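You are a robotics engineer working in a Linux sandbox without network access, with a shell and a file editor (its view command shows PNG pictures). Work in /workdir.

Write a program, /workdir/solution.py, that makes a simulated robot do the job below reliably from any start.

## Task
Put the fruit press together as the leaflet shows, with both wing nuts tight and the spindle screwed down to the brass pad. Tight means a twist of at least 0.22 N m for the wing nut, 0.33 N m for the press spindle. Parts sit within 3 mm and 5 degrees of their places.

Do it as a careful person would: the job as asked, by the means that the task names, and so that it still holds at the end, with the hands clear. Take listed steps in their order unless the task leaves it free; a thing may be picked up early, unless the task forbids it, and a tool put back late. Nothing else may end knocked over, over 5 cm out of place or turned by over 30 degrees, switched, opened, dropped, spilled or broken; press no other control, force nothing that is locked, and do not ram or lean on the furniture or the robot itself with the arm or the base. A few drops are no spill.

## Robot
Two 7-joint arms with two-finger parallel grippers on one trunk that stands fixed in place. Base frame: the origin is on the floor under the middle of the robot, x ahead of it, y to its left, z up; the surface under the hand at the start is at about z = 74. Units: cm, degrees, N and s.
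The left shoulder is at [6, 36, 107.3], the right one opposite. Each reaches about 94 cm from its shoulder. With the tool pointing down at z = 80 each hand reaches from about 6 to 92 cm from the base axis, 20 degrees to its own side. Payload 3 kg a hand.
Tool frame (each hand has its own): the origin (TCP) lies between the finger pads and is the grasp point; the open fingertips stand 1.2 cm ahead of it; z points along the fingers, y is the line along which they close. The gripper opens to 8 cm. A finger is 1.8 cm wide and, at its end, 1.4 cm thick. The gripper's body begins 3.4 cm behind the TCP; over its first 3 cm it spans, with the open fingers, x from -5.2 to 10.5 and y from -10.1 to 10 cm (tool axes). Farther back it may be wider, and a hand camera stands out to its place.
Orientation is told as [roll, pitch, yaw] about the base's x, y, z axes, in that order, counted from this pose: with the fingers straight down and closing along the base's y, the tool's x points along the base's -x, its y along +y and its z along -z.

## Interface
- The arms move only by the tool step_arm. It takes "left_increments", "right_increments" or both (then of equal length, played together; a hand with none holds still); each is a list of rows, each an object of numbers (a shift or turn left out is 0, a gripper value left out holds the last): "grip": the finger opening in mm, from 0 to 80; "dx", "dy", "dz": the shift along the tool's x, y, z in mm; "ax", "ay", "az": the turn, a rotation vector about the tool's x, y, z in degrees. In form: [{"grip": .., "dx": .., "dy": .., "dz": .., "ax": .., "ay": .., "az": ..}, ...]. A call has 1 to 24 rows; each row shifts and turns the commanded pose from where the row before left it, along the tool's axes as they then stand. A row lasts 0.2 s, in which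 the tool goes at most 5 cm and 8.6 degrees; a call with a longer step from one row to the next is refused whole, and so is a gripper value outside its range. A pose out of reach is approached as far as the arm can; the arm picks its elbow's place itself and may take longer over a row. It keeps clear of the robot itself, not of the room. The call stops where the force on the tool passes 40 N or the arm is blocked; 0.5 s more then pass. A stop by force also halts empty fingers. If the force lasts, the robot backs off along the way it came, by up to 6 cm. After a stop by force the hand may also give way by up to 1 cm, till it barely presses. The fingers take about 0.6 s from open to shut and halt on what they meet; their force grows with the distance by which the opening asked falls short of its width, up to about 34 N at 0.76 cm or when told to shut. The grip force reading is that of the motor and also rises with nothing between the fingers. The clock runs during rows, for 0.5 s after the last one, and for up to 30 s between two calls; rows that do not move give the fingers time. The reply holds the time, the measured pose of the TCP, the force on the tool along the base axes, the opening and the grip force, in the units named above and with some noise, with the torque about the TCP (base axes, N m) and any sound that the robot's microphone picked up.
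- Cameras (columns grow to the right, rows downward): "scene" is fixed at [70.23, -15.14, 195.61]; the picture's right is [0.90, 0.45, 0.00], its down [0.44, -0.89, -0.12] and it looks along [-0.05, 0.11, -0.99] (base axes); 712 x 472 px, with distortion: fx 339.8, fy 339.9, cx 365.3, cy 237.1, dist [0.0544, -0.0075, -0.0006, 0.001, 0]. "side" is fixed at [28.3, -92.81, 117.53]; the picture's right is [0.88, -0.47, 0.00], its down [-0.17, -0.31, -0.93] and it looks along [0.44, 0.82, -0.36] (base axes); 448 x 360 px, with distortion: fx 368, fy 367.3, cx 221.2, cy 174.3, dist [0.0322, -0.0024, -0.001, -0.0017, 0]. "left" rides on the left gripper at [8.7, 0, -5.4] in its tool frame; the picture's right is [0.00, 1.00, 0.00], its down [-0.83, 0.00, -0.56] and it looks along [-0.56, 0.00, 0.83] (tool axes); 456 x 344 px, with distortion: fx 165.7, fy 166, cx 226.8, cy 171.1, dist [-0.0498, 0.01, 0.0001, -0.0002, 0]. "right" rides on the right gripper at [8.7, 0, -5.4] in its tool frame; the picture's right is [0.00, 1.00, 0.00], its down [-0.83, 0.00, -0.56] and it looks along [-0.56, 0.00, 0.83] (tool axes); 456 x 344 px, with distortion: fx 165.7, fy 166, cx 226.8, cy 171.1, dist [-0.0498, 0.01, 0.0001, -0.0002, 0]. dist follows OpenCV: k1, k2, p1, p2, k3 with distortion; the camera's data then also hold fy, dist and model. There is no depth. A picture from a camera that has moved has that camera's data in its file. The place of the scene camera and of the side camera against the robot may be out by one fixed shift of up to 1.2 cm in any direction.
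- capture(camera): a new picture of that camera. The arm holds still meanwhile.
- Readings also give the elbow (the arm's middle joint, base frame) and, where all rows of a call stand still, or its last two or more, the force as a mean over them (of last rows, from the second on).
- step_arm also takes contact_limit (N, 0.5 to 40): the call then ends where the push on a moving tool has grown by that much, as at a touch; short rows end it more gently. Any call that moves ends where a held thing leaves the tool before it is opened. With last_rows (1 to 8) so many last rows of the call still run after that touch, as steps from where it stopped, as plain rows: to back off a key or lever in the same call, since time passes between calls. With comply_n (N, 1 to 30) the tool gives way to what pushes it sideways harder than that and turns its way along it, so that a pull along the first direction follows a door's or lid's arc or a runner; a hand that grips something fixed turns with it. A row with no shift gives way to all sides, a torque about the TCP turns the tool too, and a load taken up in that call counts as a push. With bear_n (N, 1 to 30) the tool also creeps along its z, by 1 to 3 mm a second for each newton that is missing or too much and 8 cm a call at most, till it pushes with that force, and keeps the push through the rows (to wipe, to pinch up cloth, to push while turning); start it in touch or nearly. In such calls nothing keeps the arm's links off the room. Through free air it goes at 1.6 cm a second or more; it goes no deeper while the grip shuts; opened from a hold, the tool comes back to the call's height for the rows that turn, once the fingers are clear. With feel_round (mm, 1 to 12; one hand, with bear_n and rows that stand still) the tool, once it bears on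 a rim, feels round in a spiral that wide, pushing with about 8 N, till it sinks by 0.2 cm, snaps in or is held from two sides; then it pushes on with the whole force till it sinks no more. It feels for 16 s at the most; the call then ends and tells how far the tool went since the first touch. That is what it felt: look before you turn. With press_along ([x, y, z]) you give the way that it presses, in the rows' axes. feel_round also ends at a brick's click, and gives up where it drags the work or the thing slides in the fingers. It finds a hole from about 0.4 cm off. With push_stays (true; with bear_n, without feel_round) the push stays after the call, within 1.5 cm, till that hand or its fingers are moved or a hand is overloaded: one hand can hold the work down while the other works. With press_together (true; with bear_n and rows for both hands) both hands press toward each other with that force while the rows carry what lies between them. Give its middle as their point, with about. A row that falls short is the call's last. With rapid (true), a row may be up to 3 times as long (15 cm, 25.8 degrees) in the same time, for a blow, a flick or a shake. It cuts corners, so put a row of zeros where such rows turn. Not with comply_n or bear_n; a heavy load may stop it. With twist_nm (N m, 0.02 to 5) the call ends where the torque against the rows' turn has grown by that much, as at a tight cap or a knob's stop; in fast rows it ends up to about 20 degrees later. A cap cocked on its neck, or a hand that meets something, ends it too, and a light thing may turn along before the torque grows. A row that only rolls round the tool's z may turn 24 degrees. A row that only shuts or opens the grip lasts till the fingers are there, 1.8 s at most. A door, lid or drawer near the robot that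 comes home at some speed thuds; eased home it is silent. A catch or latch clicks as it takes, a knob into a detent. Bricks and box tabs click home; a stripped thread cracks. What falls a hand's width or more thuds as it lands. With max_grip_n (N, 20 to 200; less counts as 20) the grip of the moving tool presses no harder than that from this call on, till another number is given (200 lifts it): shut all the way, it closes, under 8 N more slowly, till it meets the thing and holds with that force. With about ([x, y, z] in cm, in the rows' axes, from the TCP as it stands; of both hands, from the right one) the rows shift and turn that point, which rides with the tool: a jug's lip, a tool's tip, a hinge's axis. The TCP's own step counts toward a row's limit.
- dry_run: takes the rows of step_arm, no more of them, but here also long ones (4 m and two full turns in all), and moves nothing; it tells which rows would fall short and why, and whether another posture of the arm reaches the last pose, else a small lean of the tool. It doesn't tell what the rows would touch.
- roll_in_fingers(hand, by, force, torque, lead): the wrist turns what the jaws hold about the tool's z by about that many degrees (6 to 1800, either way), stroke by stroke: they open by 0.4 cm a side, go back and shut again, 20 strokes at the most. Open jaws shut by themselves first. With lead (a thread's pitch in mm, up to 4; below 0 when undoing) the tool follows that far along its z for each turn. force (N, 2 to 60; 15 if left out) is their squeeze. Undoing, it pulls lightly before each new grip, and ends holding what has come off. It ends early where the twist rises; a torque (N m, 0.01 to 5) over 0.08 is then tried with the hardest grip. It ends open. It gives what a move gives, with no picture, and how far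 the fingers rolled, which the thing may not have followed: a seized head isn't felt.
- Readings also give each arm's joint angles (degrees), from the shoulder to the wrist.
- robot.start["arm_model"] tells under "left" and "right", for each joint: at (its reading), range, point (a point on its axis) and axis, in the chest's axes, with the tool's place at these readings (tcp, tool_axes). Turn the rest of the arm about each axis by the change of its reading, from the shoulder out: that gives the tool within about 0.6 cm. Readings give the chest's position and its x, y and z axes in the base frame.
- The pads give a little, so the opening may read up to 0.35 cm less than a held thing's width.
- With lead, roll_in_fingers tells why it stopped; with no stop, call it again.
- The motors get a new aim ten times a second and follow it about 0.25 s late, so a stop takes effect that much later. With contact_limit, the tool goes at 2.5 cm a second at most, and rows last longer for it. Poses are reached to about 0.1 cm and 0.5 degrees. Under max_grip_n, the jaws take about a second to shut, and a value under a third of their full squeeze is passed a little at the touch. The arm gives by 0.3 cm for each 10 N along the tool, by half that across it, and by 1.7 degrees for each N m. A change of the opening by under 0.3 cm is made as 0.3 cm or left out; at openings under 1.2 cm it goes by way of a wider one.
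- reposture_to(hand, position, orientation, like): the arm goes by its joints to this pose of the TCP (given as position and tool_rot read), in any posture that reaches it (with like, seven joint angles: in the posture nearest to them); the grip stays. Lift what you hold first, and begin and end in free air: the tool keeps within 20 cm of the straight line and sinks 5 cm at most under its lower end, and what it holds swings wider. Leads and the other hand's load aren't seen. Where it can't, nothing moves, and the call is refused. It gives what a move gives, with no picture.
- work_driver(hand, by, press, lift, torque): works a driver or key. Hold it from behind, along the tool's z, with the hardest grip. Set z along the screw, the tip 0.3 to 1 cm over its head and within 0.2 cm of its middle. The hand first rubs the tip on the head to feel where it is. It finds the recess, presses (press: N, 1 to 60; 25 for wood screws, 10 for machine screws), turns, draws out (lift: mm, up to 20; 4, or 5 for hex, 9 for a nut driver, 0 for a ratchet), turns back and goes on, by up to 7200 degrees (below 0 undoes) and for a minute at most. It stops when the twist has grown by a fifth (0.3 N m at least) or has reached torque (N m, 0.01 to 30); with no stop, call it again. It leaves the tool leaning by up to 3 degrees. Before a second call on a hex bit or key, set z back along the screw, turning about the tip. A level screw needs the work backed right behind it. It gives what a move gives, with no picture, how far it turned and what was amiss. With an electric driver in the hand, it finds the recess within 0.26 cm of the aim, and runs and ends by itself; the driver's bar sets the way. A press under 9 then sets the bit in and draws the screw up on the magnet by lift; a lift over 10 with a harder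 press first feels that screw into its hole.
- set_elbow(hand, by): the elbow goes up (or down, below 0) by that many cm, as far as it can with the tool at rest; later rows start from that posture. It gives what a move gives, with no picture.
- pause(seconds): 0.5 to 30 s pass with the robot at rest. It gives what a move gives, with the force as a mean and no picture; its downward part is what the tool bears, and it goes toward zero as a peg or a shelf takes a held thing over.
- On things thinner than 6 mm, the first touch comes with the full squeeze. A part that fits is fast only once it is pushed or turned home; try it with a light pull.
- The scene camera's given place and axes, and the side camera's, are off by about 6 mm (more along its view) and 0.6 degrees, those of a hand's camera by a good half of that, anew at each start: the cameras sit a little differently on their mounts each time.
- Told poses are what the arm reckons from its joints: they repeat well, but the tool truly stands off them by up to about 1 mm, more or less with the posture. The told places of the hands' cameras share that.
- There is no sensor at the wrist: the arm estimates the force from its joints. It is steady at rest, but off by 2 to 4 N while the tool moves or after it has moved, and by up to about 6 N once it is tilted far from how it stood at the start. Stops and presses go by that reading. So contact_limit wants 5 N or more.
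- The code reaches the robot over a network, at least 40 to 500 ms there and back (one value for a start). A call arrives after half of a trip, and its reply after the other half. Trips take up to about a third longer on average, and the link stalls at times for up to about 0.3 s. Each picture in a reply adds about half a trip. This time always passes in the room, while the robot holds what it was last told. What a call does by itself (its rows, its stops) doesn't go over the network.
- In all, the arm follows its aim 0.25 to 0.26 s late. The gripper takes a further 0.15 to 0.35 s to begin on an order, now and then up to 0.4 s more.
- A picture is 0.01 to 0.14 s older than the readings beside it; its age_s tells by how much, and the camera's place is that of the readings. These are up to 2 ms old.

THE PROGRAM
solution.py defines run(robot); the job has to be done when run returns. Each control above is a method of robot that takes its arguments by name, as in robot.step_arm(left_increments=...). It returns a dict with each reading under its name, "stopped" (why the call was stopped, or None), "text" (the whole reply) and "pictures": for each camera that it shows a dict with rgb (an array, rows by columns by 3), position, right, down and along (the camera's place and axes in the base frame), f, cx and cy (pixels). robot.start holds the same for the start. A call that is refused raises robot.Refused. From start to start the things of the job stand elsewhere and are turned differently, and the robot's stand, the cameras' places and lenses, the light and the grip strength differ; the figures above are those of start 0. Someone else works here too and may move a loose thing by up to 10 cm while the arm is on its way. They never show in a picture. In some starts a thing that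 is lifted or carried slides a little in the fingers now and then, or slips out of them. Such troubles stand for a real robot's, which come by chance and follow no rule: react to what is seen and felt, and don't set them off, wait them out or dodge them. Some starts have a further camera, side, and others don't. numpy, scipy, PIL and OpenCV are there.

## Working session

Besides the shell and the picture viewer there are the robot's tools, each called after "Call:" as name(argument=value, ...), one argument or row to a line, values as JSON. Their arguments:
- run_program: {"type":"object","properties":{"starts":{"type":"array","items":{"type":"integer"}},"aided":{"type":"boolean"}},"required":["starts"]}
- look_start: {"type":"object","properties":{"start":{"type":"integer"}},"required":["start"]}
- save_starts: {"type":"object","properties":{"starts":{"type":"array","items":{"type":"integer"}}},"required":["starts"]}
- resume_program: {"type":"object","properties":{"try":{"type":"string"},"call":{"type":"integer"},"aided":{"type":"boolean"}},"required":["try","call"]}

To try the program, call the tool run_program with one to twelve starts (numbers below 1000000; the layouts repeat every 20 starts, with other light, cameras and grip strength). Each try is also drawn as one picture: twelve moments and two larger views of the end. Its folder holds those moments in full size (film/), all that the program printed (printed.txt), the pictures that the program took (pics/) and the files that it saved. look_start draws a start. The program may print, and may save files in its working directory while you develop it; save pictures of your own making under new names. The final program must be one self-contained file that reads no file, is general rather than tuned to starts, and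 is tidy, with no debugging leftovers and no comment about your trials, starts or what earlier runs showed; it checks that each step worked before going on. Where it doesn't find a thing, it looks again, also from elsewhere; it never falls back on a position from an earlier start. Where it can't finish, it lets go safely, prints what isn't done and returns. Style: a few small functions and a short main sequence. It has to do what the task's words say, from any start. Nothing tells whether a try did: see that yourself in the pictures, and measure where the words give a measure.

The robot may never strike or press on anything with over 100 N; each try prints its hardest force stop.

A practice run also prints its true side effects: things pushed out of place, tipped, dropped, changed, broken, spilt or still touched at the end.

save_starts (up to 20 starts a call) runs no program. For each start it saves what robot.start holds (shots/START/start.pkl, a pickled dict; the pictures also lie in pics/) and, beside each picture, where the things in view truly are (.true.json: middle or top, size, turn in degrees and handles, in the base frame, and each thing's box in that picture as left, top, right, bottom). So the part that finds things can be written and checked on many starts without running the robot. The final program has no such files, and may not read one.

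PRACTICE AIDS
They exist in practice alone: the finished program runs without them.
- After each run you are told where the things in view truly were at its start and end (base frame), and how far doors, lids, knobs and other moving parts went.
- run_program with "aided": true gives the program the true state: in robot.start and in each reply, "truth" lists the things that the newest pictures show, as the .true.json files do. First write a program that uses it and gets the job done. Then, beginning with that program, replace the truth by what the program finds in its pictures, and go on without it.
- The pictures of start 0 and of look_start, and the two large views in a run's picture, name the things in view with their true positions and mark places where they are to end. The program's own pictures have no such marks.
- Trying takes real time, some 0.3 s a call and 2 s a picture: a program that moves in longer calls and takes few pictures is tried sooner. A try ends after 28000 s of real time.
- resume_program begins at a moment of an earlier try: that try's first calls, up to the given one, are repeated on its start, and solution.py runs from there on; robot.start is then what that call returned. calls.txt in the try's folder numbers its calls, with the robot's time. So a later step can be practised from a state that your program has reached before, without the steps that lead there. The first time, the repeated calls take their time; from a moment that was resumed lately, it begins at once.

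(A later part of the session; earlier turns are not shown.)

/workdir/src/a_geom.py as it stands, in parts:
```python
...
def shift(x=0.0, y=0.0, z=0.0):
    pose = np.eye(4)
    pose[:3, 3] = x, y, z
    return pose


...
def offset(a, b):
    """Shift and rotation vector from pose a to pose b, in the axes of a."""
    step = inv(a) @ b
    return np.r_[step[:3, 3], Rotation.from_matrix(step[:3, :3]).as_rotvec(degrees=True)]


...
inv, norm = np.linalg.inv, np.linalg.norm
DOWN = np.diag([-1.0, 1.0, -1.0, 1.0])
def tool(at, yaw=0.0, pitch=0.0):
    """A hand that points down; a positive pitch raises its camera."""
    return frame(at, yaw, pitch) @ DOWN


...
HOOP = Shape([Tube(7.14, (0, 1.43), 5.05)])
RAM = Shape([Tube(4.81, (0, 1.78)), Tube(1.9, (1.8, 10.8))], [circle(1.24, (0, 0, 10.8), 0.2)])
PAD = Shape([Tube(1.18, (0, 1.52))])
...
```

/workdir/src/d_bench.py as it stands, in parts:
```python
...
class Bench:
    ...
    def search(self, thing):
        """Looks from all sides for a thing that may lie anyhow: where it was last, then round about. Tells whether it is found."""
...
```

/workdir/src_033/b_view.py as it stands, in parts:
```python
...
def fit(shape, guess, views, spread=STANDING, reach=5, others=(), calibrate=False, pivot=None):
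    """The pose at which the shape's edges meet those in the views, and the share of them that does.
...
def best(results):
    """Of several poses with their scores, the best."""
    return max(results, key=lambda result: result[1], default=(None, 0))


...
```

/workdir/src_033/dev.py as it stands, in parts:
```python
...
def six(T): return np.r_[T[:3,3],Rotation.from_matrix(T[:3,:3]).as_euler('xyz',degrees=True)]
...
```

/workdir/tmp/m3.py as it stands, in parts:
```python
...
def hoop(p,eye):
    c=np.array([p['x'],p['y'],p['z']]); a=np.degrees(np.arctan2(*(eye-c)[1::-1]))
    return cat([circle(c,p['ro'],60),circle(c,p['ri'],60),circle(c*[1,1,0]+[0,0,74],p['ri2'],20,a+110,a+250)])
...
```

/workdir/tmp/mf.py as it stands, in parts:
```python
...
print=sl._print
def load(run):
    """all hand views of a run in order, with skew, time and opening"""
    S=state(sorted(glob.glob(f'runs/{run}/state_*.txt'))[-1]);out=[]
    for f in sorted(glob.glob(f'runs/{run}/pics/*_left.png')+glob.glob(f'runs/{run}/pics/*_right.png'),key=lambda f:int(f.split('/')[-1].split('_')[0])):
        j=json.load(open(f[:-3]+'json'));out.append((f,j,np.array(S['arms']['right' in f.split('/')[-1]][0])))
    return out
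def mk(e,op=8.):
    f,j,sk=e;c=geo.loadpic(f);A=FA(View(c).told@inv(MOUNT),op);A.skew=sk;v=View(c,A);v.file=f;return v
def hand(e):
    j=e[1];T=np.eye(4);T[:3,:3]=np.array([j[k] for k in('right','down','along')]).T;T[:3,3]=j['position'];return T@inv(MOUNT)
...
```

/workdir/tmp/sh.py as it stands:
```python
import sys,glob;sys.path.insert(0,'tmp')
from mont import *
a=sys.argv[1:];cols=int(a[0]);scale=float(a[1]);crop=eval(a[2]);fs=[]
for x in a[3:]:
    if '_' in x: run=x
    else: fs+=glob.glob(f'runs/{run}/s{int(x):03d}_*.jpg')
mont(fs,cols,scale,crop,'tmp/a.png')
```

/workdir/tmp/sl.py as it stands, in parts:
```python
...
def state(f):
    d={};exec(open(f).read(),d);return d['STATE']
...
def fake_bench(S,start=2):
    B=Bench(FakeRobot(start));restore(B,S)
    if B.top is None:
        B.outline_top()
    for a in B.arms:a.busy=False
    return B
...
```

```bash
cd /workdir; for s in 112 114 115 117; do echo "=== $s"; awk '/##### seat_ram/,/##### seat_pad/' runs/034_start$s/log.txt | grep -v "\[s[0-9]\|elbow\|slid" | cut -c1-150; done
```

```text
=== 112
##### seat_ram
=== state at 900.2
spot ram [ 72.67 -47.33  74.     0.     0.     0.  ] 0.96
  sight ram [-0.27  0.22 -0.01  0.    0.    0.  ] 0.91
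choose ram 0.51 [ 72.39 -47.11  84.09   0.     0.    30.  ] [63.53 -4.95 87.1   0.    0.   43.55]
  sight ram [-0.02 -0.   -0.    0.    0.    0.  ] 0.87
  sight ram [ 0.03  0.01 -0.01  0.    0.    0.  ] 0.9
  shut t=923.9 [ 72.44 -47.07  84.11   0.     0.    30.1 ] F [ 2.3 -0.7 -0.1] T [0.02 0.57 0.12] open 3.84 30.1  
  held [ 0.   -0.   -0.02 -0.03  0.07 -0.  ] 0.95
  sight ring [-0.02 -0.04  0.01  0.    0.   -0.36] 0.79
  held [ 0.02 -0.01  0.02 -0.01  0.05 -0.  ] 0.96
  sight ring [ 0.02  0.01  0.04  0.    0.   -0.12] 0.82
  miss [ 0.04 -0.07 -0.02  0.02  0.03  0.43]
  held [-0.04  0.03  0.01 -0.01  0.01  0.  ] 0.96
  lowered, 2.66 left t=946.1 [63.57 -4.87 89.84  0.   -0.1  43.1 ] F [ 0.   0.2 -1.9] T [-0.11  0.24  0.16] open 3.84 29.7  
  held [ 0.05 -0.02 -0.   -0.    0.1  -0.  ] 0.85
  sight ring [-0.03  0.01 -0.01  0.    0.    0.16] 0.76
  miss [-0.04  0.    0.15 -0.03  0.14 -0.24]
  STOP t=953.9 [63.74 -4.78 87.1  -0.1  -0.2  43.6 ] F [-0.2 -0.3 -0.9] T [-0.05  0.    0.12] open 3.84 30.2 stopped in row 7 (right hand): the force 
  lowered, -0.07 left t=953.9 [63.74 -4.78 87.1  -0.1  -0.2  43.6 ] F [-0.2 -0.3 -0.9] T [-0.05  0.    0.12] open 3.84 30.2 stopped in row 7 (right ha
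  stands [-0.02 -0.02 -0.05 -0.28  0.51 -0.  ] 0.94
##### seat_pad
=== 114
##### seat_ram
=== state at 773.4
spot ram [ 67. -38.  74.   0.   0.   0.] 1.0
  sight ram [-0.17 -0.32 -0.03  0.    0.    0.  ] 0.9
choose ram 0.51 [ 66.83 -38.32  84.07   0.     0.    45.  ] [54.37  6.21 87.09  0.    0.   50.26]
  sight ram [-0.03 -0.01  0.01  0.    0.    0.  ] 0.76
  sight ram [ 0.02  0.01 -0.01  0.    0.    0.  ] 0.85
  shut t=803.8 [ 66.77 -38.35  84.09   0.1    0.    45.1 ] F [-0.8  1.9 -2.4] T [-0.2  -0.08  0.23] open 3.83 22.4  
  held [-0.04  0.01 -0.01  0.16  0.04 -0.  ] 0.95
  sight ring [-0.    0.01 -0.01  0.    0.    0.24] 0.74
  held [ 0.03  0.02  0.01  0.14 -0.04 -0.  ] 0.87
  sight ring [-0.02  0.04  0.04  0.    0.   -0.06] 0.79
  miss [-0.06  0.    0.03  0.07 -0.07  0.07]
  held [-0.   -0.01  0.02  0.02  0.13  0.  ] 0.88
  lowered, 2.57 left t=829.7 [54.2   6.15 89.74  0.4  -0.   50.6 ] F [ 1.2  0.4 -2.9] T [-0.03  0.21  0.19] open 3.83 23.0  
  held [ 0.07 -0.01 -0.02 -0.03  0.16  0.  ] 0.95
  sight ring [-0.01  0.03  0.01  0.    0.   -0.26] 0.75
  miss [-0.12  0.    0.14 -0.13  0.14  0.33]
  STOP t=838.8 [54.3   6.31 87.08  0.2  -0.5  50.1 ] F [ 1.1  0.8 -1. ] T [-0.1   0.16  0.11] open 3.83 23.4 stopped in row 7 (right hand): the force 
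  lowered, -0.08 left t=838.8 [54.3   6.31 87.08  0.2  -0.5  50.1 ] F [ 1.1  0.8 -1. ] T [-0.1   0.16  0.11] open 3.83 23.4 stopped in row 7 (right ha
  stands [-0.08  0.07 -0.1  -0.35  0.23  0.  ] 0.93
##### seat_pad
=== 115
##### seat_ram
=== state at 646.5
spot ram [ 60.33 -42.33  74.     0.     0.     0.  ] 1.0
  sight ram [ 0.3   0.28 -0.03  0.    0.    0.  ] 0.91
choose ram 0.51 [ 60.63 -42.05  84.07   0.     0.    45.  ] [49.81 -3.54 87.11  0.    0.   47.  ]
  sight ram [-0.01 -0.01  0.02  0.    0.    0.  ] 0.86
  sight ram [-0.    0.01  0.01  0.    0.    0.  ] 0.88
  shut t=670.8 [ 60.63 -42.04  84.11   0.1   -0.1   45.1 ] F [ 0.1 -1.1 -0.4] T [ 0.25 -0.05 -0.16] open 3.78 39.9  
  held [-0.02  0.01 -0.02  0.14  0.08 -0.  ] 0.91
  sight ring [-0.07  0.01 -0.01  0.    0.    1.24] 0.77
  held [-0.01  0.02 -0.02  0.07  0.04 -0.  ] 0.88
  sight ring [-0.02  0.04  0.07  0.    0.   -1.29] 0.77
  miss [-0.01  0.04 -0.01  0.2  -0.2   1.26]
  held [ 0.02 -0.01  0.02  0.   -0.12 -0.  ] 0.88
  sight ring [-0.   -0.02 -0.02  0.    0.    0.37] 0.76
  miss [-0.01  0.04  0.05  0.28 -0.29 -0.11]
  held [0.03 0.02 0.01 0.05 0.18 0.  ] 0.9
  lowered, 2.61 left t=695.8 [49.76 -3.64 89.76  0.3  -0.5  47.4 ] F [-0.3 -0.2 -0.1] T [ 0.08 -0.03 -0.14] open 3.78 40.2  
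  held [ 0.    0.   -0.02 -0.03  0.14  0.  ] 0.92
  sight ring [ 0.03  0.02  0.    0.    0.   -0.23] 0.71
  miss [-0.06 -0.03  0.18  0.05 -0.08  0.22]
  STOP t=703.5 [49.84 -3.52 87.09  0.2  -0.5  47.4 ] F [ 1.1 -0.9  0.5] T [ 0.02 -0.05 -0.18] open 3.78 39.7 stopped in row 7 (right hand): the force 
  lowered, -0.04 left t=703.5 [49.84 -3.52 87.09  0.2  -0.5  47.4 ] F [ 1.1 -0.9  0.5] T [ 0.02 -0.05 -0.18] open 3.78 39.7 stopped in row 7 (right ha
  stands [-0.11 -0.06 -0.06 -0.45  0.26 -0.  ] 0.95
##### seat_pad
=== 117
##### seat_ram
=== state at 631.0
spot ram [ 75.67 -47.    74.     0.     0.     0.  ] 0.86
  sight ram [ 0.31  0.16 -0.03  0.    0.    0.  ] 0.96
choose ram 0.49 [ 75.98 -46.84  84.07   0.     0.    30.  ] [64.14 -3.66 87.09  0.    0.   59.17]
  sight ram [ 0.   -0.03  0.    0.    0.    0.  ] 0.91
  sight ram [0.01 0.02 0.   0.   0.   0.  ] 0.96
  shut t=652.9 [ 75.92 -46.84  84.08   0.1   -0.2   30.  ] F [-0.4 -0.2  0.9] T [-0.36 -0.22  0.11] open 3.74 38.1  
  held [ 0.02 -0.03 -0.    0.04  0.13  0.  ] 0.95
  sight ring [ 0.01 -0.12  0.    0.    0.    7.68] 0.76
  held [ 0.02 -0.01  0.03 -0.05  0.05  0.  ] 0.94
  sight ring [-0.    0.05  0.04  0.    0.    5.77] 0.77
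  miss [-0.01 -0.03 -0.07  0.2   0.3  -5.81]
  held [-0.03 -0.01 -0.01  0.07  0.03 -0.  ] 0.94
  sight ring [ 0.   -0.02  0.01  0.    0.    9.37] 0.71
  miss [ 0.05 -0.06  0.03 -0.06 -0.02 -9.58]
  held [ 0.01  0.   -0.01 -0.07  0.03  0.  ] 0.95
  sight ring [-0.01 -0.02  0.    0.    0.    5.91] 0.73
  miss [ 0.02 -0.05  0.01 -0.09 -0.01 -6.  ]
  held [ 0.02 -0.01 -0.01  0.01  0.04  0.  ] 0.93
  sight ring [-0.03  0.   -0.    0.    0.    8.3 ] 0.7
  miss [ 0.02 -0.05  0.02 -0.16  0.11 -8.5 ]
  held [ 0.03 -0.01  0.04  0.09  0.01 -0.  ] 0.93
  lowered, 2.59 left t=682.9 [64.23 -3.59 89.76  0.1  -0.3  96.1 ] F [-0.5 -0.7 -0.2] T [-0.06 -0.14  0.24] open 3.74 37.8  
  held [-0.02  0.03 -0.03 -0.02  0.07  0.  ] 0.89
  sight ring [ 0.03  0.01 -0.01  0.    0.   -5.74] 0.69
  miss [ 0.03 -0.04  0.09 -0.2   0.18  5.64]
  held [ 0.   -0.   -0.02  0.04  0.06 -0.  ] 0.86
  sight ring [ 0.01 -0.    0.01  0.    0.   -0.21] 0.75
  miss [ 0.04 -0.04  0.06 -0.25  0.22  0.45]
  STOP t=692.9 [64.25 -3.53 87.08  0.   -0.7  90.3 ] F [-1.   0.9  0.8] T [-0.37 -0.26 -0.01] open 3.74 37.4 stopped in row 7 (right hand): the force 
  lowered, -0.05 left t=692.9 [64.25 -3.53 87.08  0.   -0.7  90.3 ] F [-1.   0.9  0.8] T [-0.37 -0.26 -0.01] open 3.74 37.4 stopped in row 7 (right ha
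  stands [ 0.04 -0.01 -0.1  -0.31  0.39  0.  ] 0.96
##### seat_pad
```

View /workdir/runs/034_start114/film.png

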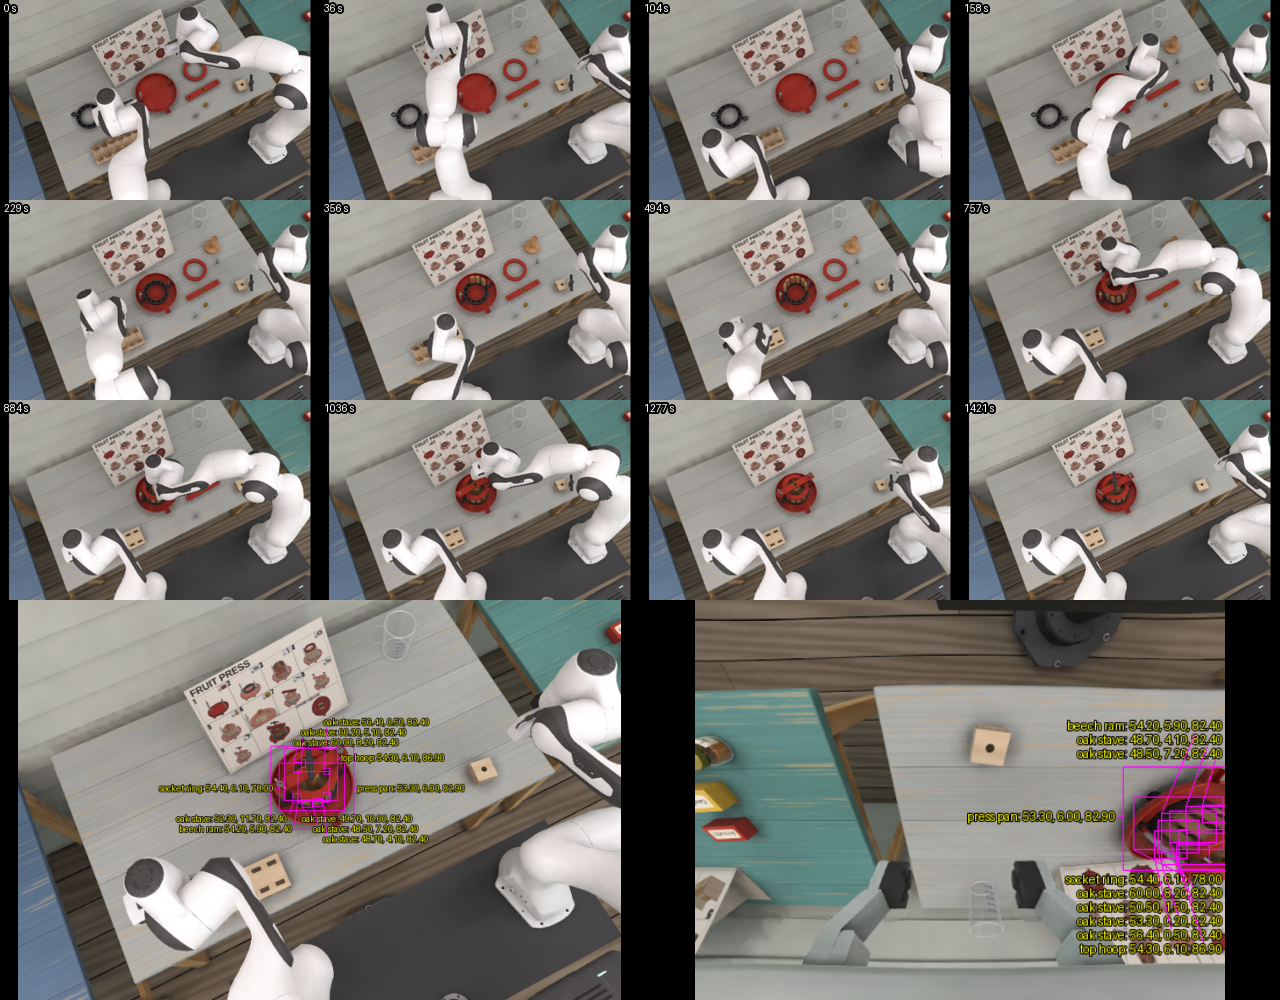

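```bash
cd /workdir; for s in 112 114; do echo "=== $s"; awk '/##### seat_pad/,/##### fasten_nut/' runs/034_start$s/log.txt | grep -v "\[s[0-9]\|elbow\|slid" | cut -c1-140;  awk '/##### fasten_spindle/,0' runs/034_start$s/log.txt | grep -v "\[s[0-9]\|elbow\|slid\|  rest" | cut -c1-150|tail -32; done
```

```text
=== 112
##### seat_pad
=== state at 958.8
spot pad [ 50.33 -36.67  74.     0.     0.     0.  ] 0.99
  sight pad [-0.26  0.13  0.    0.    0.    0.  ] 0.96
choose pad 0.49 [ 50.07 -36.54  76.2    0.     0.    45.  ] [63.51 -4.92 89.33  0.    0.   73.24]
  sight pad [-0.01 -0.04 -0.    0.    0.    0.  ] 0.91
  sight pad [ 0.03  0.03 -0.01  0.    0.    0.  ] 0.97
  shut t=982.1 [ 50.11 -36.51  76.17  -0.1   -0.2   44.9 ] F [ 4.6 -0.1 -1.9] T [-0.09  0.46  0.16] open 2.28 29.4  
  held [-0.01 -0.    0.01  0.    0.01 -0.  ] 1.0
  sight ram [ 0.04  0.01 -0.05  0.    0.    0.  ] 0.93
  held [-0.04 -0.01  0.01  0.01  0.01 -0.  ] 0.89
  sight ram [ 0.02  0.03  0.01  0.    0.   -0.  ] 0.87
  miss [ 0.04 -0.05  0.04 -0.02 -0.28 -0.14]
  STOP t=996.6 [63.62 -4.81 89.29 -0.3  -0.4  73.  ] F [ 1.8 -0.3 -1.4] T [-0.01  0.23  0.17] open 2.28 29.8 stopped in row 4 (right hand): 
  lowered, 0.01 left t=996.6 [63.62 -4.81 89.29 -0.3  -0.4  73.  ] F [ 1.8 -0.3 -1.4] T [-0.01  0.23  0.17] open 2.28 29.8 stopped in row 4 
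  stands [-0.06  0.04  0.05 -0.29 -0.06  0.  ] 0.71
##### seat_bar
=== state at 1001.6
spot bar [ 48.5  -28.24  74.     0.     0.    10.  ] 0.95
  sight bar [-0.    0.02 -0.05  0.    0.   -1.02] 1.0
  rods [ 0.18 -0.   -0.01  0.    0.    0.13] 0.98
choose bar 0.06 [ 48.5  -28.23  75.45   0.     0.     8.98] [63.5  -5.04 90.71  0.    0.   88.4 ]
  sight bar [ 0.    0.    0.01  0.    0.   -0.06] 0.99
  sight bar [ 0.02 -0.04 -0.02  0.    0.   -0.  ] 0.93
  shut t=1033.2 [ 48.5  -28.31  75.52  -0.1    0.     8.9 ] F [ 1.  -1.5  2.9] T [0.04 0.26 0.14] open 3.21 29.8  
  held [ 0.06 -0.03 -0.03 -0.   -0.12 -0.  ] 0.7
  sight pan [-0.1  -0.03 -0.01  0.    0.    2.88] 0.67
  held [-0.01 -0.02 -0.03 -0.01 -0.03  0.01] 0.73
  sight pan [-0.11 -0.04 -0.    0.    0.    2.9 ] 0.64
  miss [-0.01 -0.04  0.07  0.01  0.05 -0.09]
  held [ 0.03  0.    0.03 -0.01 -0.11 -0.02] 0.84
  STOP t=1053.3 [63.5  -4.97 90.84 -0.1   0.2  88.3 ] F [ 2.5 -0.8 -3.5] T [-0.06  0.32  0.19] open 3.21 29.7 stopped in row 8 (right hand):
  lowered, 0.08 left t=1053.3 [63.5  -4.97 90.84 -0.1   0.2  88.3 ] F [ 2.5 -0.8 -3.5] T [-0.06  0.32  0.19] open 3.21 29.7 stopped in row 8
  stands [ 0.12 -0.04  0.02  0.19 -0.07 -0.23] 0.98
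##### fasten_nut
  miss [ 0.05 -0.03  0.04 -0.31  0.06  0.04]
  rolled -0.027346566518237116 0.77
  held [ 0.   -0.   -0.    0.01  0.01 -0.03] 0.74
  STOP t=1478.6 [ 45.95 -45.2   79.49  -0.8   66.9   36.1 ] F [ 2.5  1.  -0.7] T [-0.23  0.34 -0.02] open 1.29 29.7 stopped in row 9 (right hand): the
  lowered, -0.24 left t=1478.6 [ 45.95 -45.2   79.49  -0.8   66.9   36.1 ] F [ 2.5  1.  -0.7] T [-0.23  0.34 -0.02] open 1.29 29.7 stopped in row 9 (r
  stands [ 0.03  0.08 -0.18  0.44 -1.51 -0.23] 0.96
choose spindle 0.1 [ 45.66 -45.37  82.5    0.     0.   119.89] [63.48 -5.16 98.34  0.    0.   88.19]
  sight block [-0.18 -0.08 -0.02  0.    0.    0.16] 0.73
  sight spindle [-0.01 -0.21 -0.01 -1.56  0.13 -0.19] 0.92
  shut t=1497.0 [ 45.47 -45.48  82.45   0.1    1.4  119.7 ] F [ 2.6 -0.8  1.3] T [0.07 0.42 0.02] open 2.34 29.7  
  rolled 0.42651943239794937 0.81
  held [ 0.01 -0.   -0.   -0.   -0.02 -0.  ] 0.78
  sight bar [ 0.19  0.13 -0.02  0.    0.    1.16] 0.6
  miss [-0.28 -0.06  0.08 -0.05 -0.07 -0.75]
  rolled 0.08943603357838592 0.8
  held [ 0.    0.   -0.   -0.    0.01 -0.  ] 0.8
  sight bar [-0.02 -0.   -0.01  0.    0.    0.01] 0.65
  miss [-0.01 -0.04  0.01 -0.06 -0.07 -0.28]
  STOP t=1514.5 [  63.28   -5.01   98.22   -0.1     0.   -146.4 ] F [2.5 0.  2.8] T [0.09 0.41 0.28] open 2.34 30.1 stopped in row 7 (right hand): the
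  touch at -0.07971264363010278
  turned in t=1519.7 [ 63.32  -5.01  97.9   -0.1    0.1  -56.  ] F [ 2.  -0.5  5.1] T [ 0.25  0.41 -0.02] open 2.34 30.0  
  pulled t=1520.5 [ 63.31  -5.01  97.91  -0.1    0.   -56.  ] F [ 5.9 -0.1 -9.2] T [0.26 0.25 0.02] open 2.34 29.4  
  stroke [63.36 -4.99] 0.38 t=1528.5 [ 63.26  -4.98  97.68   0.     0.3  -11.4 ] F [-3.1 -2.2 -0.1] T [0.28 0.21 0.04] open 2.34 29.9  
  stroke [63.32 -5.02] 0.88 t=1536.2 [ 63.28  -4.99  97.47   0.1    0.2  -11.6 ] F [2.  1.9 0.4] T [ 0.3   0.51 -0.01] open 2.34 29.6  
  stroke [63.31 -5.  ] 1.38 t=1543.6 [ 63.29  -4.96  97.36   0.1    0.1  -11.5 ] F [-0.4  2.  -1.1] T [-0.33  0.28  0.13] open 2.34 30.5  
  stroke [63.31 -4.98] 1.88 t=1552.5 [ 63.26  -4.97  97.15   0.     0.3  -11.4 ] F [-4.  -1.3  0.8] T [ 0.31  0.08 -0.09] open 2.34 30.4  
  stroke [63.31 -4.98] 2.38 t=1564.7 [ 63.29  -4.99  96.96   0.1    0.   -11.1 ] F [ 2.5  1.1 -2.3] T [-0.15  0.38 -0.01] open 2.34 30.5  
  stroke [63.31 -4.99] 2.88 t=1573.8 [ 63.31  -4.99  96.79   0.     0.2  -11.3 ] F [ 1.7 -2.   0.2] T [0.03 0.36 0.02] open 2.34 30.4  
  STOP t=1583.2 [63.31 -4.98 96.69  0.    0.2  38.8 ] F [ 2.9 -2.8  0.9] T [0.08 0.35 0.25] open 2.31 29.8 stopped in row 14 (right hand): the torque 
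  stroke [63.31 -5.  ] 3.24 t=1583.2 [63.31 -4.98 96.69  0.    0.2  38.8 ] F [ 2.9 -2.8  0.9] T [0.08 0.35 0.25] open 2.31 29.8 stopped in row 14 (rig
  twists [0.35 0.44 0.37 0.33 0.32 0.52 0.61 0.73]
The press is together.
=== 114
##### seat_pad
=== state at 844.2
spot pad [ 35.67 -16.67  74.     0.     0.     0.  ] 1.0
  sight pad [-0.02 -0.03  0.    0.    0.    0.  ] 0.94
choose pad 0.5 [ 35.65 -16.7   76.2    0.     0.    75.  ] [54.29  6.17 89.34  0.    0.   80.17]
  sight pad [ 0.01  0.04 -0.    0.    0.    0.  ] 0.97
  sight pad [-0.01 -0.04 -0.01  0.    0.    0.  ] 0.97
  shut t=868.9 [ 35.71 -16.77  76.22   0.2    0.    75.  ] F [ 1.4  0.6 -3.3] T [-0.15  0.11  0.2 ] open 2.26 22.7  
  held [ 0.  0.  0.  0. -0.  0.] 0.0
  sight ram [-0.04  0.11 -0.06  0.    0.   -0.  ] 0.83
  held [-0.08 -0.01 -0.02  0.   -0.02  0.  ] 0.33
  sight ram [-0.01 -0.06  0.    0.    0.    0.  ] 0.84
  miss [-0.05  0.19  0.02  0.17  0.16  0.23]
  held [-0.08  0.01 -0.02 -0.   -0.02 -0.  ] 0.33
  sight ram [ 0.01  0.   -0.01  0.    0.    0.  ] 0.79
  miss [-0.01  0.15  0.03  0.19  0.15  0.23]
  held [-0.06  0.   -0.02 -0.   -0.02 -0.  ] 0.25
  sight ram [-0.01 -0.05 -0.01  0.    0.    0.  ] 0.82
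  miss [-0.02  0.18  0.03  0.21  0.15  0.23]
  held [-0.05  0.   -0.02 -0.   -0.02 -0.  ] 0.31
  sight ram [-0.02 -0.09  0.    0.    0.    0.  ] 0.76
  miss [0.   0.18 0.08 0.33 0.12 0.23]
  STOP t=892.0 [54.16  5.82 89.29  0.1   0.   80.5 ] F [ 1.   1.3 -1.7] T [-0.06 -0.06  0.17] open 2.28 23.3 stopped in row 4 (right hand): 
  lowered, 0.07 left t=892.0 [54.16  5.82 89.29  0.1   0.   80.5 ] F [ 1.   1.3 -1.7] T [-0.06 -0.06  0.17] open 2.28 23.3 stopped in row 4 
  stands [-0.07 -0.1  -0.04 -0.16 -0.38 -0.  ] 0.82
##### seat_bar
=== state at 897.5
  rods [-0.08 -0.1  -0.02  0.    0.   -0.08] 0.84
choose bar 0.03 [ 44.36 -19.6   75.43   0.     0.    93.03] [54.44  6.14 90.69  0.    0.   95.09]
  sight bar [ 0.02 -0.01  0.02  0.    0.   -0.05] 0.99
  sight bar [-0.01  0.02  0.02  0.    0.   -0.11] 0.9
  shut t=924.5 [ 44.37 -19.61  75.52  -0.2    0.2   93.  ] F [ 0.8 -0.2  0.8] T [0.08 0.23 0.2 ] open 3.19 23.1  
  held [-0.04  0.07  0.04 -0.01 -0.14 -0.03] 0.37
  sight pan [ 0.09  0.13  0.01  0.    0.   -0.15] 0.57
  held [-0.01  0.02  0.01 -0.   -0.05 -0.01] 0.83
  sight pan [ 0.09  0.14  0.01  0.    0.   -1.41] 0.58
  miss [ 0.01  0.01 -0.    0.06 -0.1   0.22]
  held [ 0.01 -0.02 -0.02  0.    0.04 -0.03] 0.79
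  STOP t=946.3 [54.39  6.17 91.15 -0.1   0.8  95.3 ] F [-0.7 -0.1 -3.1] T [ 0.08 -0.12  0.1 ] open 3.19 22.5 stopped in row 8 (right hand): 
  lowered, 0.11 left t=946.3 [54.39  6.17 91.15 -0.1   0.8  95.3 ] F [-0.7 -0.1 -3.1] T [ 0.08 -0.12  0.1 ] open 3.19 22.5 stopped in row 8 
  stands [ 0.07  0.01  0.07  0.04 -0.2  -0.28] 0.97
##### fasten_nut
choose spindle 0.07 [ 34.16 -44.06  81.89   0.     0.   -30.67] [54.29  6.17 98.34  0.    0.   94.52]
  sight spindle [ 0.    0.02 -0.    0.    0.   -0.03] 0.91
  sight spindle [ 0.04  0.01 -0.01  0.    0.   -0.07] 0.76
  shut t=1294.2 [ 34.07 -44.04  81.93   0.     0.1  -30.7 ] F [ 0.7  0.4 -1.4] T [-0.06  0.17  0.09] open 2.33 23.2  
  rolled 0.4422193629447391 0.77
  held [ 0.01 -0.   -0.01  0.    0.13  0.  ] 0.83
  sight bar [-0.04 -0.03  0.02  0.    0.    0.02] 0.62
  miss [-0.29 -0.1  -0.14 -0.17  0.    0.49]
  rolled 0.04672598207415297 0.83
  held [ 0.01  0.   -0.    0.01  0.14 -0.01] 0.82
  sight bar [ 0.    0.   -0.01  0.    0.   -0.04] 0.6
  miss [-0.16 -0.04 -0.1  -0.03  0.01  0.59]
  rolled 0.0011784571750670164 0.82
  held [ 0.01 -0.    0.    0.    0.14  0.  ] 0.81
  sight bar [ 0.02 -0.01 -0.01  0.    0.    0.  ] 0.62
  miss [-0.15 -0.02 -0.11  0.11  0.01  0.09]
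  STOP t=1320.5 [  54.23    6.13   98.82    0.1    -0.2  -134.3 ] F [ 2.  -0.6 -0.5] T [0.   0.06 0.04] open 2.33 22.6 stopped in row 4 (right hand): 
  touch at 0.4531348602577481
  turned in t=1325.9 [ 54.31   6.19  98.25  -0.2    0.2  -44.  ] F [ 4.1  4.  -3.8] T [-0.26  0.25  0.16] open 2.33 23.0  
  pulled t=1327.0 [ 54.31   6.2   98.26  -0.5    0.4  -43.8 ] F [  5.3   1.7 -13.2] T [-0.17  0.19  0.06] open 2.33 22.6  
  stroke [54.33  6.15] 0.38 t=1335.3 [54.36  6.17 97.91  0.1   0.4   1.1 ] F [-0.5 -0.8 -1. ] T [ 0.09 -0.03  0.01] open 2.33 23.4  
  stroke [54.35  6.17] 0.88 t=1342.8 [54.34  6.15 97.78  0.1   0.2   1.2 ] F [-0.3  0.4 -2.2] T [-0.09  0.05 -0.02] open 2.33 23.3  
  stroke [54.36  6.16] 1.38 t=1350.7 [54.36  6.16 97.63  0.1   0.5   1.  ] F [-2.8  1.5 -1.8] T [-0.24  0.02 -0.01] open 2.33 23.0  
  stroke [54.36  6.15] 1.88 t=1358.3 [54.33  6.17 97.41  0.1   0.2   0.9 ] F [-2.2  0.7 -2.2] T [-0.01  0.03  0.06] open 2.33 23.4  
  stroke [54.37  6.16] 2.38 t=1368.0 [54.36  6.16 97.24  0.2   0.3   1.  ] F [ 1.1 -1.8 -1.2] T [0.14 0.07 0.09] open 2.33 23.4  
  stroke [54.37  6.16] 2.88 t=1377.4 [54.35  6.17 97.06  0.2   0.5   0.9 ] F [-1.1 -1.1 -1.9] T [0.   0.07 0.15] open 2.31 23.2  
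  stroke [54.37  6.16] 3.38 t=1386.8 [54.34  6.19 96.95  0.2   0.1   1.  ] F [-2.1  1.7 -3. ] T [-0.1   0.12  0.08] open 2.31 23.2  
  stroke [54.38  6.18] 3.88 t=1396.2 [54.31  6.16 96.71  0.2   0.5   1.1 ] F [-2.1  1.1 -2.1] T [-0.17  0.08 -0.06] open 2.31 23.3  
  STOP t=1403.3 [ 54.34   6.19  96.86   0.2   -0.2  141.2 ] F [-0.4  1.3 -0.9] T [-0.05  0.05 -0.06] open 2.33 23.3 stopped in row 5 (right hand): the
  stroke [54.37  6.17] 3.99 t=1403.3 [ 54.34   6.19  96.86   0.2   -0.2  141.2 ] F [-0.4  1.3 -0.9] T [-0.05  0.05 -0.06] open 2.33 23.3 stopped in ro
  twists [0.53 0.75 0.79]
The press is together.
```

```bash
cd /workdir; awk '/##### seat_pad/,/##### seat_bar/' runs/034_start114/log.txt | grep "\[s" | tr -d '\n'; awk '/##### seat_pad/,/##### seat_bar/' runs/034_start112/log.txt | grep "\[s"| tr -d '\n'; cat tmp/mont.py
```

```text
    [s051]    [s052]    [s053]    [s054]    [s055]    [s056]    [s063]    [s064]    [s065]import cv2,sys,numpy as np
def mont(files,cols,scale=1,crop=None,out='tmp/m.png'):
    ims=[]
    for f in files:
        im=cv2.imread(f) if isinstance(f,str) else f
        if crop: im=im[crop[1]:crop[3],crop[0]:crop[2]]
        if scale!=1: im=cv2.resize(im,None,fx=scale,fy=scale,interpolation=cv2.INTER_CUBIC if scale>1 else cv2.INTER_AREA)
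        ims.append(im)
    h=max(i.shape[0] for i in ims); w=max(i.shape[1] for i in ims)
    rows=(len(ims)+cols-1)//cols
    M=np.zeros((rows*h,cols*w,3),np.uint8)
    for k,im in enumerate(ims):
        M[k//cols*h:k//cols*h+im.shape[0],k%cols*w:k%cols*w+im.shape[1]]=im
    cv2.imwrite(out,M)
```

```bash
cd /workdir; python3 tmp/sh.py 4 1.3 "(320,320,590,560)" 034_start114 51 52 55 56 034_start112 63 64 65
```

```text
(no output)
```

View /workdir/tmp/a.png

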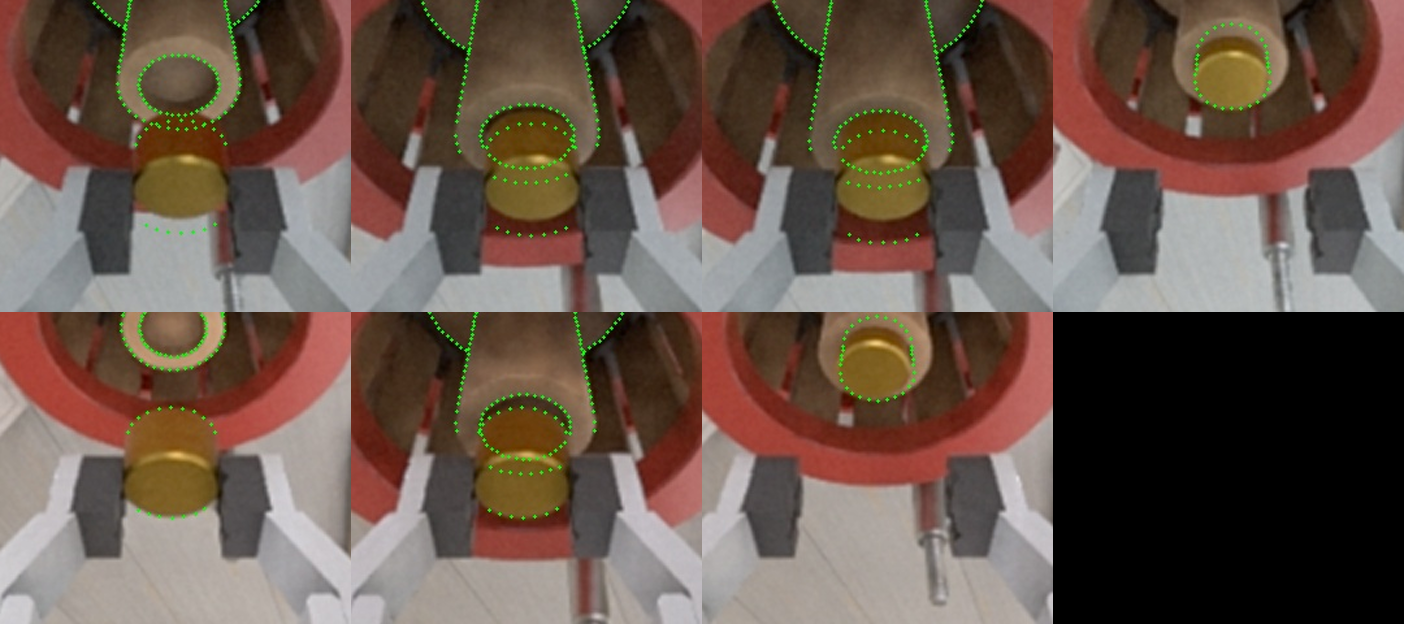

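```bash
cd /workdir; cat > tmp/t44.py <<'E'
from mf import *
for run in sys.argv[1:]:
    fs=sorted(glob.glob(f'runs/{run}/state_*.txt'));SS=[state(f) for f in fs]
    k=max(i for i,S in enumerate(SS) if S['things'][6][0] is None);B=fake_bench(SS[k]);ram=B.ram.pose
    t0,t1=[int(f[-9:-4])/10 for f in fs[k:k+2]]
    E=[e for e in load(run) if 'right' in e[0] and t0<e[1].get('time_s',e[1].get('clock',0))<t1]
    print(run,t0,t1,len(E),six(ram),list(load(run)[5][1].keys()))
    for e in E[3:]:
        v=mk(e,2.3);nom=v.hand@inv(tool((0,0,2.2)))
        res=[fit(PAD,v.hand@shift(x,0,z)@inv(tool((0,0,2.2))),[v],(.5,.1,.5,0,0,0),3,(),pivot=v.hand) for x,z in ((0,0),(.4,0),(0,.35))]
        r,s=fit(RAM,ram,[v],(.5,.5,.02,0,0,0),4,[(PAD,best(res)[0]),(HOOP,B.hoop.pose)])
        print(six(v.hand@DOWN),'ram',six(r)[:3],round(s,2),*[(offset(v.hand,p@tool((0,0,2.2)))[:3],round(s,2)) for p,s in res])
E
python3 tmp/t44.py 034_start114 034_start112 034_start115 | sed 's/array//g; s/np.float64//g'
```

```text
034_start114 844.2 897.5 0 [54.29  6.17 77.04  0.    0.    5.17] ['position', 'right', 'down', 'along', 'f', 'cx', 'cy', 'fy', 'dist', 'model', 'age_s']
034_start112 958.8 1001.6 0 [63.51 -4.92 77.03  0.    0.   13.24] ['position', 'right', 'down', 'along', 'f', 'cx', 'cy', 'fy', 'dist', 'model', 'age_s']
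034_start115 707.8 755.0 0 [49.76 -3.6  77.05  0.    0.    2.08] ['position', 'right', 'down', 'along', 'f', 'cx', 'cy', 'fy', 'dist', 'model', 'age_s']
```

```bash
cd /workdir; grep -n capture runs/034_start114/calls.txt | head -3; ls runs/034_start114/pics | head -12; cat >> tmp/mf.py <<'E'
def timed(run):
    """hand views with the robot's time"""
    T=[float(re.search(r'([\d.]+) s',l).group(1)) for l in open(f'runs/{run}/calls.txt') if 'capture' in l]
    E=load(run)[2:];assert len(T)==len(E),(len(T),len(E));return list(zip(T,E))
E
sed -i 's/^    E=\[e for e in load(run).*/    E=[e for t,e in timed(run) if t0<t<t1]/; s/,list(load(run)\[5\]\[1\].keys()))/)/' tmp/t44.py;python3 tmp/t44.py 034_start114 034_start112 034_start115 | sed 's/array//g; s/np.float64//g'
```

```text
5:5 7.6 s capture
8:8 11.3 s capture
11:11 17.0 s capture
000_left.json
000_left.png
000_right.json
000_right.png
000_scene.json
000_scene.png
000_side.json
000_side.png
006_right.json
006_right.png
009_right.json
009_right.png
034_start114 844.2 897.5 9 [54.29  6.17 77.04  0.    0.    5.17]
[54.23  6.18 92.54  0.32 -0.1  80.34] ram [54.24  6.24 77.03] 0.79 (([-0.06,  0.01,  0.33]), (1.0)) (([-0.04,  0.01,  0.31]), (1.0)) (([-0.08,  0.  ,  0.34]), (1.0))
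[54.16  6.31 90.3   0.33 -0.09 80.36] ram [54.24  6.09 77.03] 0.76 (([-0.21, -0.01,  0.42]), (0.9)) (([ 0.43, -0.09,  0.02]), (0.95)) (([ 0.4 , -0.09,  0.05]), (0.95))
[54.2   6.19 90.28  0.34 -0.1  80.35] ram [54.24  6.12 77.03] 0.73 (([ 0.07, -0.04,  0.26]), (0.86)) (([ 0.1 , -0.04,  0.24]), (0.86)) (([ 0.05, -0.04,  0.27]), (0.86))
[54.16  6.11 90.25  0.33 -0.08 80.36] ram [54.24  6.16 77.03] 0.74 (([-0.02, -0.02,  0.31]), (0.9)) (([-0.01, -0.02,  0.3 ]), (0.95)) (([-0.03, -0.02,  0.32]), (0.9))
[54.18  5.95 90.29  0.33 -0.11 80.34] ram [54.23  6.09 77.03] 0.72 (([-0.05, -0.  ,  0.33]), (0.95)) (([-0.03, -0.01,  0.32]), (0.95)) (([-0.06, -0.  ,  0.35]), (0.95))
[54.13  5.79 93.64  0.06  0.06 80.48] ram [54.2   5.87 77.03] 0.78 (([0., 0., 0.]), 0.0) (([ 0.47, -0.02, -0.06]), (0.3)) (([ 0.19, -0.03,  0.2 ]), (0.29))
034_start112 958.8 1001.6 6 [63.51 -4.92 77.03  0.    0.   13.24]
[63.56 -4.87 95.4  -0.34 -0.44 72.95] ram [63.54 -4.93 77.03] 0.94 (([ 0.01,  0.  , -0.03]), (1.0)) (([ 0.02,  0.  , -0.04]), (1.0)) (([-0.  ,  0.  , -0.02]), (1.0))
[63.62 -4.86 90.36 -0.37 -0.44 72.94] ram [63.55 -4.9  77.03] 0.85 (([-0.02,  0.  , -0.  ]), (0.94)) (([ 0.52,  0.06, -0.14]), (0.57)) (([0.31, 0.07, 0.13]), (0.62))
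[63.59 -4.83 93.64 -0.33 -0.43 72.92] ram [63.55 -4.92 77.02] 0.74 (([-0., -0.,  0.]), 0.0) (([ 0.3 ,  0.07, -0.11]), (0.26)) (([-0.04,  0.1 ,  0.3 ]), (0.36))
034_start115 707.8 755.0 6 [49.76 -3.6  77.05  0.    0.    2.08]
[49.76 -3.67 95.31 -0.19 -0.19 76.76] ram [49.7  -3.64 77.05] 0.88 (([-0.15,  0.01, -0.08]), (1.0)) (([ 0.4, -0. ,  0. ]), 0.0) (([-0.06, -0.02,  0.42]), (0.23))
[49.74 -3.73 90.17 -0.21 -0.19 76.78] ram [49.69 -3.7  77.05] 0.71 (([ 0.59,  0.02, -0.5 ]), (1.0)) (([ 0.6 ,  0.02, -0.51]), (1.0)) (([0.13, 0.05, 0.  ]), (0.58))
[49.69 -3.73 93.66 -0.19 -0.18 76.77] ram [49.73 -3.69 77.05] 0.82 (([0., 0., 0.]), 0.0) (([ 0.43, -0.04, -0.02]), (0.19)) (([0.  , 0.  , 0.35]), 0.0)
```

```bash
cd /workdir; ls runs/034_start112 | grep -v "^s[0-9]\|^state"; ls runs/034_start112/film; awk '/##### fasten_nut/,/##### fasten_spindle/' runs/034_start112/log.txt | grep -v "\[s[0-9]\|elbow\|slid\|  rest\|held" | cut -c1-150 | awk '!/stroke/ || NR%4==0'; sed -n 1,110p runs/034_start112/log.txt | grep -v "  rest\|cand\|elbow" | cut -c1-120 | sed -n 14,70p
```

```text
calls.txt
film
film.png
log.txt
pics
printed.txt
search_00.pkl
search_01.pkl
solution.py
00_0s.png
01_67s.png
02_105s.png
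03_176s.png
04_275s.png
05_382s.png
06_589s.png
07_767s.png
08_946s.png
09_1169s.png
10_1369s.png
11_1604s.png
##### fasten_nut
=== state at 1058.0
spot nut [ 45.67 -16.67  74.     0.     0.     0.  ] 1.0
  sight nut [ 0.03  0.17 -0.    0.    0.    4.41] 0.96
choose nut 0.09 [ 45.69 -16.5   75.5    0.     0.     4.41] [ 63.24 -14.24  93.31   0.     0.    43.4 ]
  sight nut [-0.02 -0.02  0.    0.    0.   -0.3 ] 0.73
  sight nut [-0.04 -0.01  0.01  0.    0.   -0.19] 0.78
  shut t=1078.8 [ 45.6  -16.56  75.55  -0.1   -0.1    4.  ] F [ 1.1  0.  -1. ] T [-0.16  0.27  0.06] open 1.71 29.5  
  sight bar [ 0.07  0.    0.01  0.    0.   -0.1 ] 0.82
  miss [-0.16  0.03  0.01  0.11 -0.    0.  ]
  sight bar [-0.01  0.01  0.    0.    0.    0.03] 0.83
  miss [-0.06  0.02 -0.01  0.12 -0.   -0.03]
  STOP t=1095.9 [  63.23  -14.3    93.22    0.     -0.1  -154.4 ] F [ 3.9 -4.2 -0.8] T [0.08 0.26 0.03] open 1.71 30.2 stopped in row 7 (right hand): 
  touch at -0.13565050509708954
  turned in t=1101.1 [ 63.26 -14.51  93.1   -0.1   -0.1  -64.2 ] F [ -5.1 -10.7   6.7] T [-0.04  0.28  0.01] open 1.62 30.5  
  pulled t=1102.0 [ 63.25 -14.51  93.1   -0.1   -0.1  -64.1 ] F [  5.5  -1.  -10.3] T [-0.04  0.18 -0.04] open 1.62 30.4  
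  stroke [ 63.22 -14.32] 1.88 t=1132.7 [ 63.23 -14.35  92.75   0.2    0.   -19.2 ] F [-4.1 -6.   2.1] T [-0.05  0.33  0.07] open 1.62 29.8  
  stroke [ 63.2  -14.35] 3.88 t=1164.5 [ 63.21 -14.32  92.37   0.1    0.3  -19.2 ] F [ 4.4 -1.  -0.2] T [-0.28  0.34  0.17] open 1.62 29.7  
  STOP t=1196.8 [ 63.16 -14.3   92.6    0.    -0.3  148.5 ] F [-1.8 -1.6  1.2] T [-0.08  0.12  0.17] open 1.65 30.4 stopped in row 3 (right hand): the
  twists [0.32 0.43 0.6  0.68 0.93]
##### fasten_nut
=== state at 1208.4
spot nut [ 43.33 -11.67  74.     0.     0.    90.  ] 1.15
  sight nut [ -0.03   0.11   0.     0.     0.   -16.97] 0.82
choose nut 0.69 [ 43.23 -11.69  75.5    0.     0.    73.03] [63.76  4.21 93.32  0.    0.   88.33]
  sight nut [-0.02 -0.04  0.    0.    0.   -0.03] 0.76
  sight nut [-0.02  0.02  0.01  0.    0.   -0.5 ] 0.77
  shut t=1232.4 [ 43.26 -11.7   75.48   0.1   -0.1   72.3 ] F [ 1.7 -0.1  2.2] T [-0.02  0.19  0.12] open 1.71 29.9  
  sight bar [-0.13  0.    0.05  0.    0.   -0.11] 0.78
  miss [-0.17 -0.17 -0.12  0.21 -0.07  0.42]
  sight bar [-0.04  0.   -0.03  0.    0.   -0.03] 0.76
  miss [-0.06 -0.03 -0.07  0.22 -0.04 -0.02]
  STOP t=1248.6 [  63.62    3.97   93.19    0.3    -0.2  -140.4 ] F [ 2.5 -0.6  0.1] T [-0.05  0.25  0.11] open 1.71 30.6 stopped in row 7 (right hand
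  touch at -0.1378374637924651
  turned in t=1253.8 [ 63.79   3.97  93.09   0.5   -0.1  -50.2 ] F [ 1.2 -0.3  4.5] T [0.14 0.39 0.03] open 1.71 30.4  
  pulled t=1254.6 [ 63.79   3.97  93.1    0.3   -0.1  -50.2 ] F [ 6.1  0.8 -8. ] T [0.19 0.35 0.02] open 1.71 30.1  
  stroke [63.73  4.05] 0.88 t=1269.8 [63.65  4.06 92.87  0.2   0.2  -5.5 ] F [-1.5  0.   0.5] T [-0.01  0.45  0.1 ] open 1.71 30.1  
  stroke [63.72  4.06] 2.88 t=1299.6 [63.68  4.05 92.57  0.4   0.1  -5.5 ] F [-1.9  0.7 -0.3] T [-0.11  0.31 -0.04] open 1.71 29.7  
  stroke [63.72  4.05] 4.88 t=1334.3 [63.7   4.05 92.42  0.4   0.   -5.6 ] F [ 2.7  2.1 -1.4] T [-0.11  0.4   0.17] open 1.71 30.8  
  STOP t=1350.9 [ 63.5    4.    92.59   0.4    0.   119.  ] F [-0.5 -0.8 -0.5] T [-0.17  0.13  0.19] open 1.65 30.1 stopped in row 7 (right hand): the
  twists [0.4  0.47 0.71 0.62 0.9 ]
##### fasten_spindle
spot nut [ 45.67 -17.    74.     0.     0.    90.  ] 0.56
spot spindle [  51.59  -53.64   74.59   -0.    -84.8  -170.  ] 0.95
  sight spindle [-0.01  0.75 -0.07  3.75 -0.05  1.6 ] 0.6
##### calibrate
=== state at 70.6
spot bar [ 48.33 -28.33  74.     0.     0.    10.  ] 0.93
  sight bar [-0.08 -0.06 -0.07  0.    0.   -0.77] 0.79
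calibrate [ 48.5  -28.24  73.93   0.     0.     8.96] 0.989440337909187 [ 0.08  0.37 -0.42  0.37  0.16  0.34]
##### calibrate
=== state at 94.9
spot ring [66.67 21.   74.    0.    0.   80.  ] 0.78
  sight ring [ 0.09  0.29 -0.01  0.    0.    2.59] 0.36
    [s000]
spot ring [66.67 21.   74.    0.    0.   80.  ] 0.77
  sight ring [ 0.07  0.34 -0.01  0.    0.    2.9 ] 0.36
    [s001]
spot ring [66.67 20.67 74.    0.    0.   80.  ] 0.83
spot ring [66.67 20.67 74.    0.    0.   80.  ] 0.77
  sight ring [-0.16  0.64 -0.01  0.    0.    1.18] 0.36
    [s002]
spot ring [66.67 21.   74.    0.    0.   80.  ] 0.77
  sight ring [-0.32  0.64 -0.01  0.    0.    0.65] 0.36
    [s003]
spot ring [66.67 20.67 74.    0.    0.   85.  ] 0.82
spot ring [66.67 20.67 74.    0.    0.   80.  ] 0.77
  sight ring [0.06 0.   0.   0.   0.   0.73] 0.36
    [s004]
spot ring [66.67 21.   74.    0.    0.   80.  ] 0.77
  sight ring [-0.17 -0.03  0.01  0.    0.    0.36] 0.36
    [s005]
spot ring [66.67 21.   74.    0.    0.   80.  ] 0.78
  sight ring [ 0.08  0.26 -0.    0.    0.    2.46] 0.36
    [s006]
spot ring [66.67 20.67 74.    0.    0.   85.  ] 0.82
spot ring [66.67 20.67 74.    0.    0.   80.  ] 0.77
  sight ring [ 0.03 -0.01  0.    0.    0.    0.76] 0.36
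    [s007]
spot ring [66.67 20.67 74.    0.    0.   80.  ] 0.77
  sight ring [-0.15  0.63 -0.01  0.    0.    1.05] 0.36
    [s008]
Setback with the check of the left camera: the ring is not to be seen in its place.
    [s009]
##### calibrate
=== state at 241.8
spot ring [66.67 20.67 74.    0.    0.   80.  ] 0.77
  sight ring [ 0.37  0.36 -0.01  0.    0.    2.84] 0.37
calibrate [66.54 20.58 74.08  0.    0.   82.5 ] 0.9204361873990307 [-0.17  0.28 -0.93  0.02  0.16  0.16]
##### retrieve
=== state at 264.1
  search 0 1.23 [ 66.54  20.59  75.09   0.12  -0.11 -97.49]
    [s010]
```

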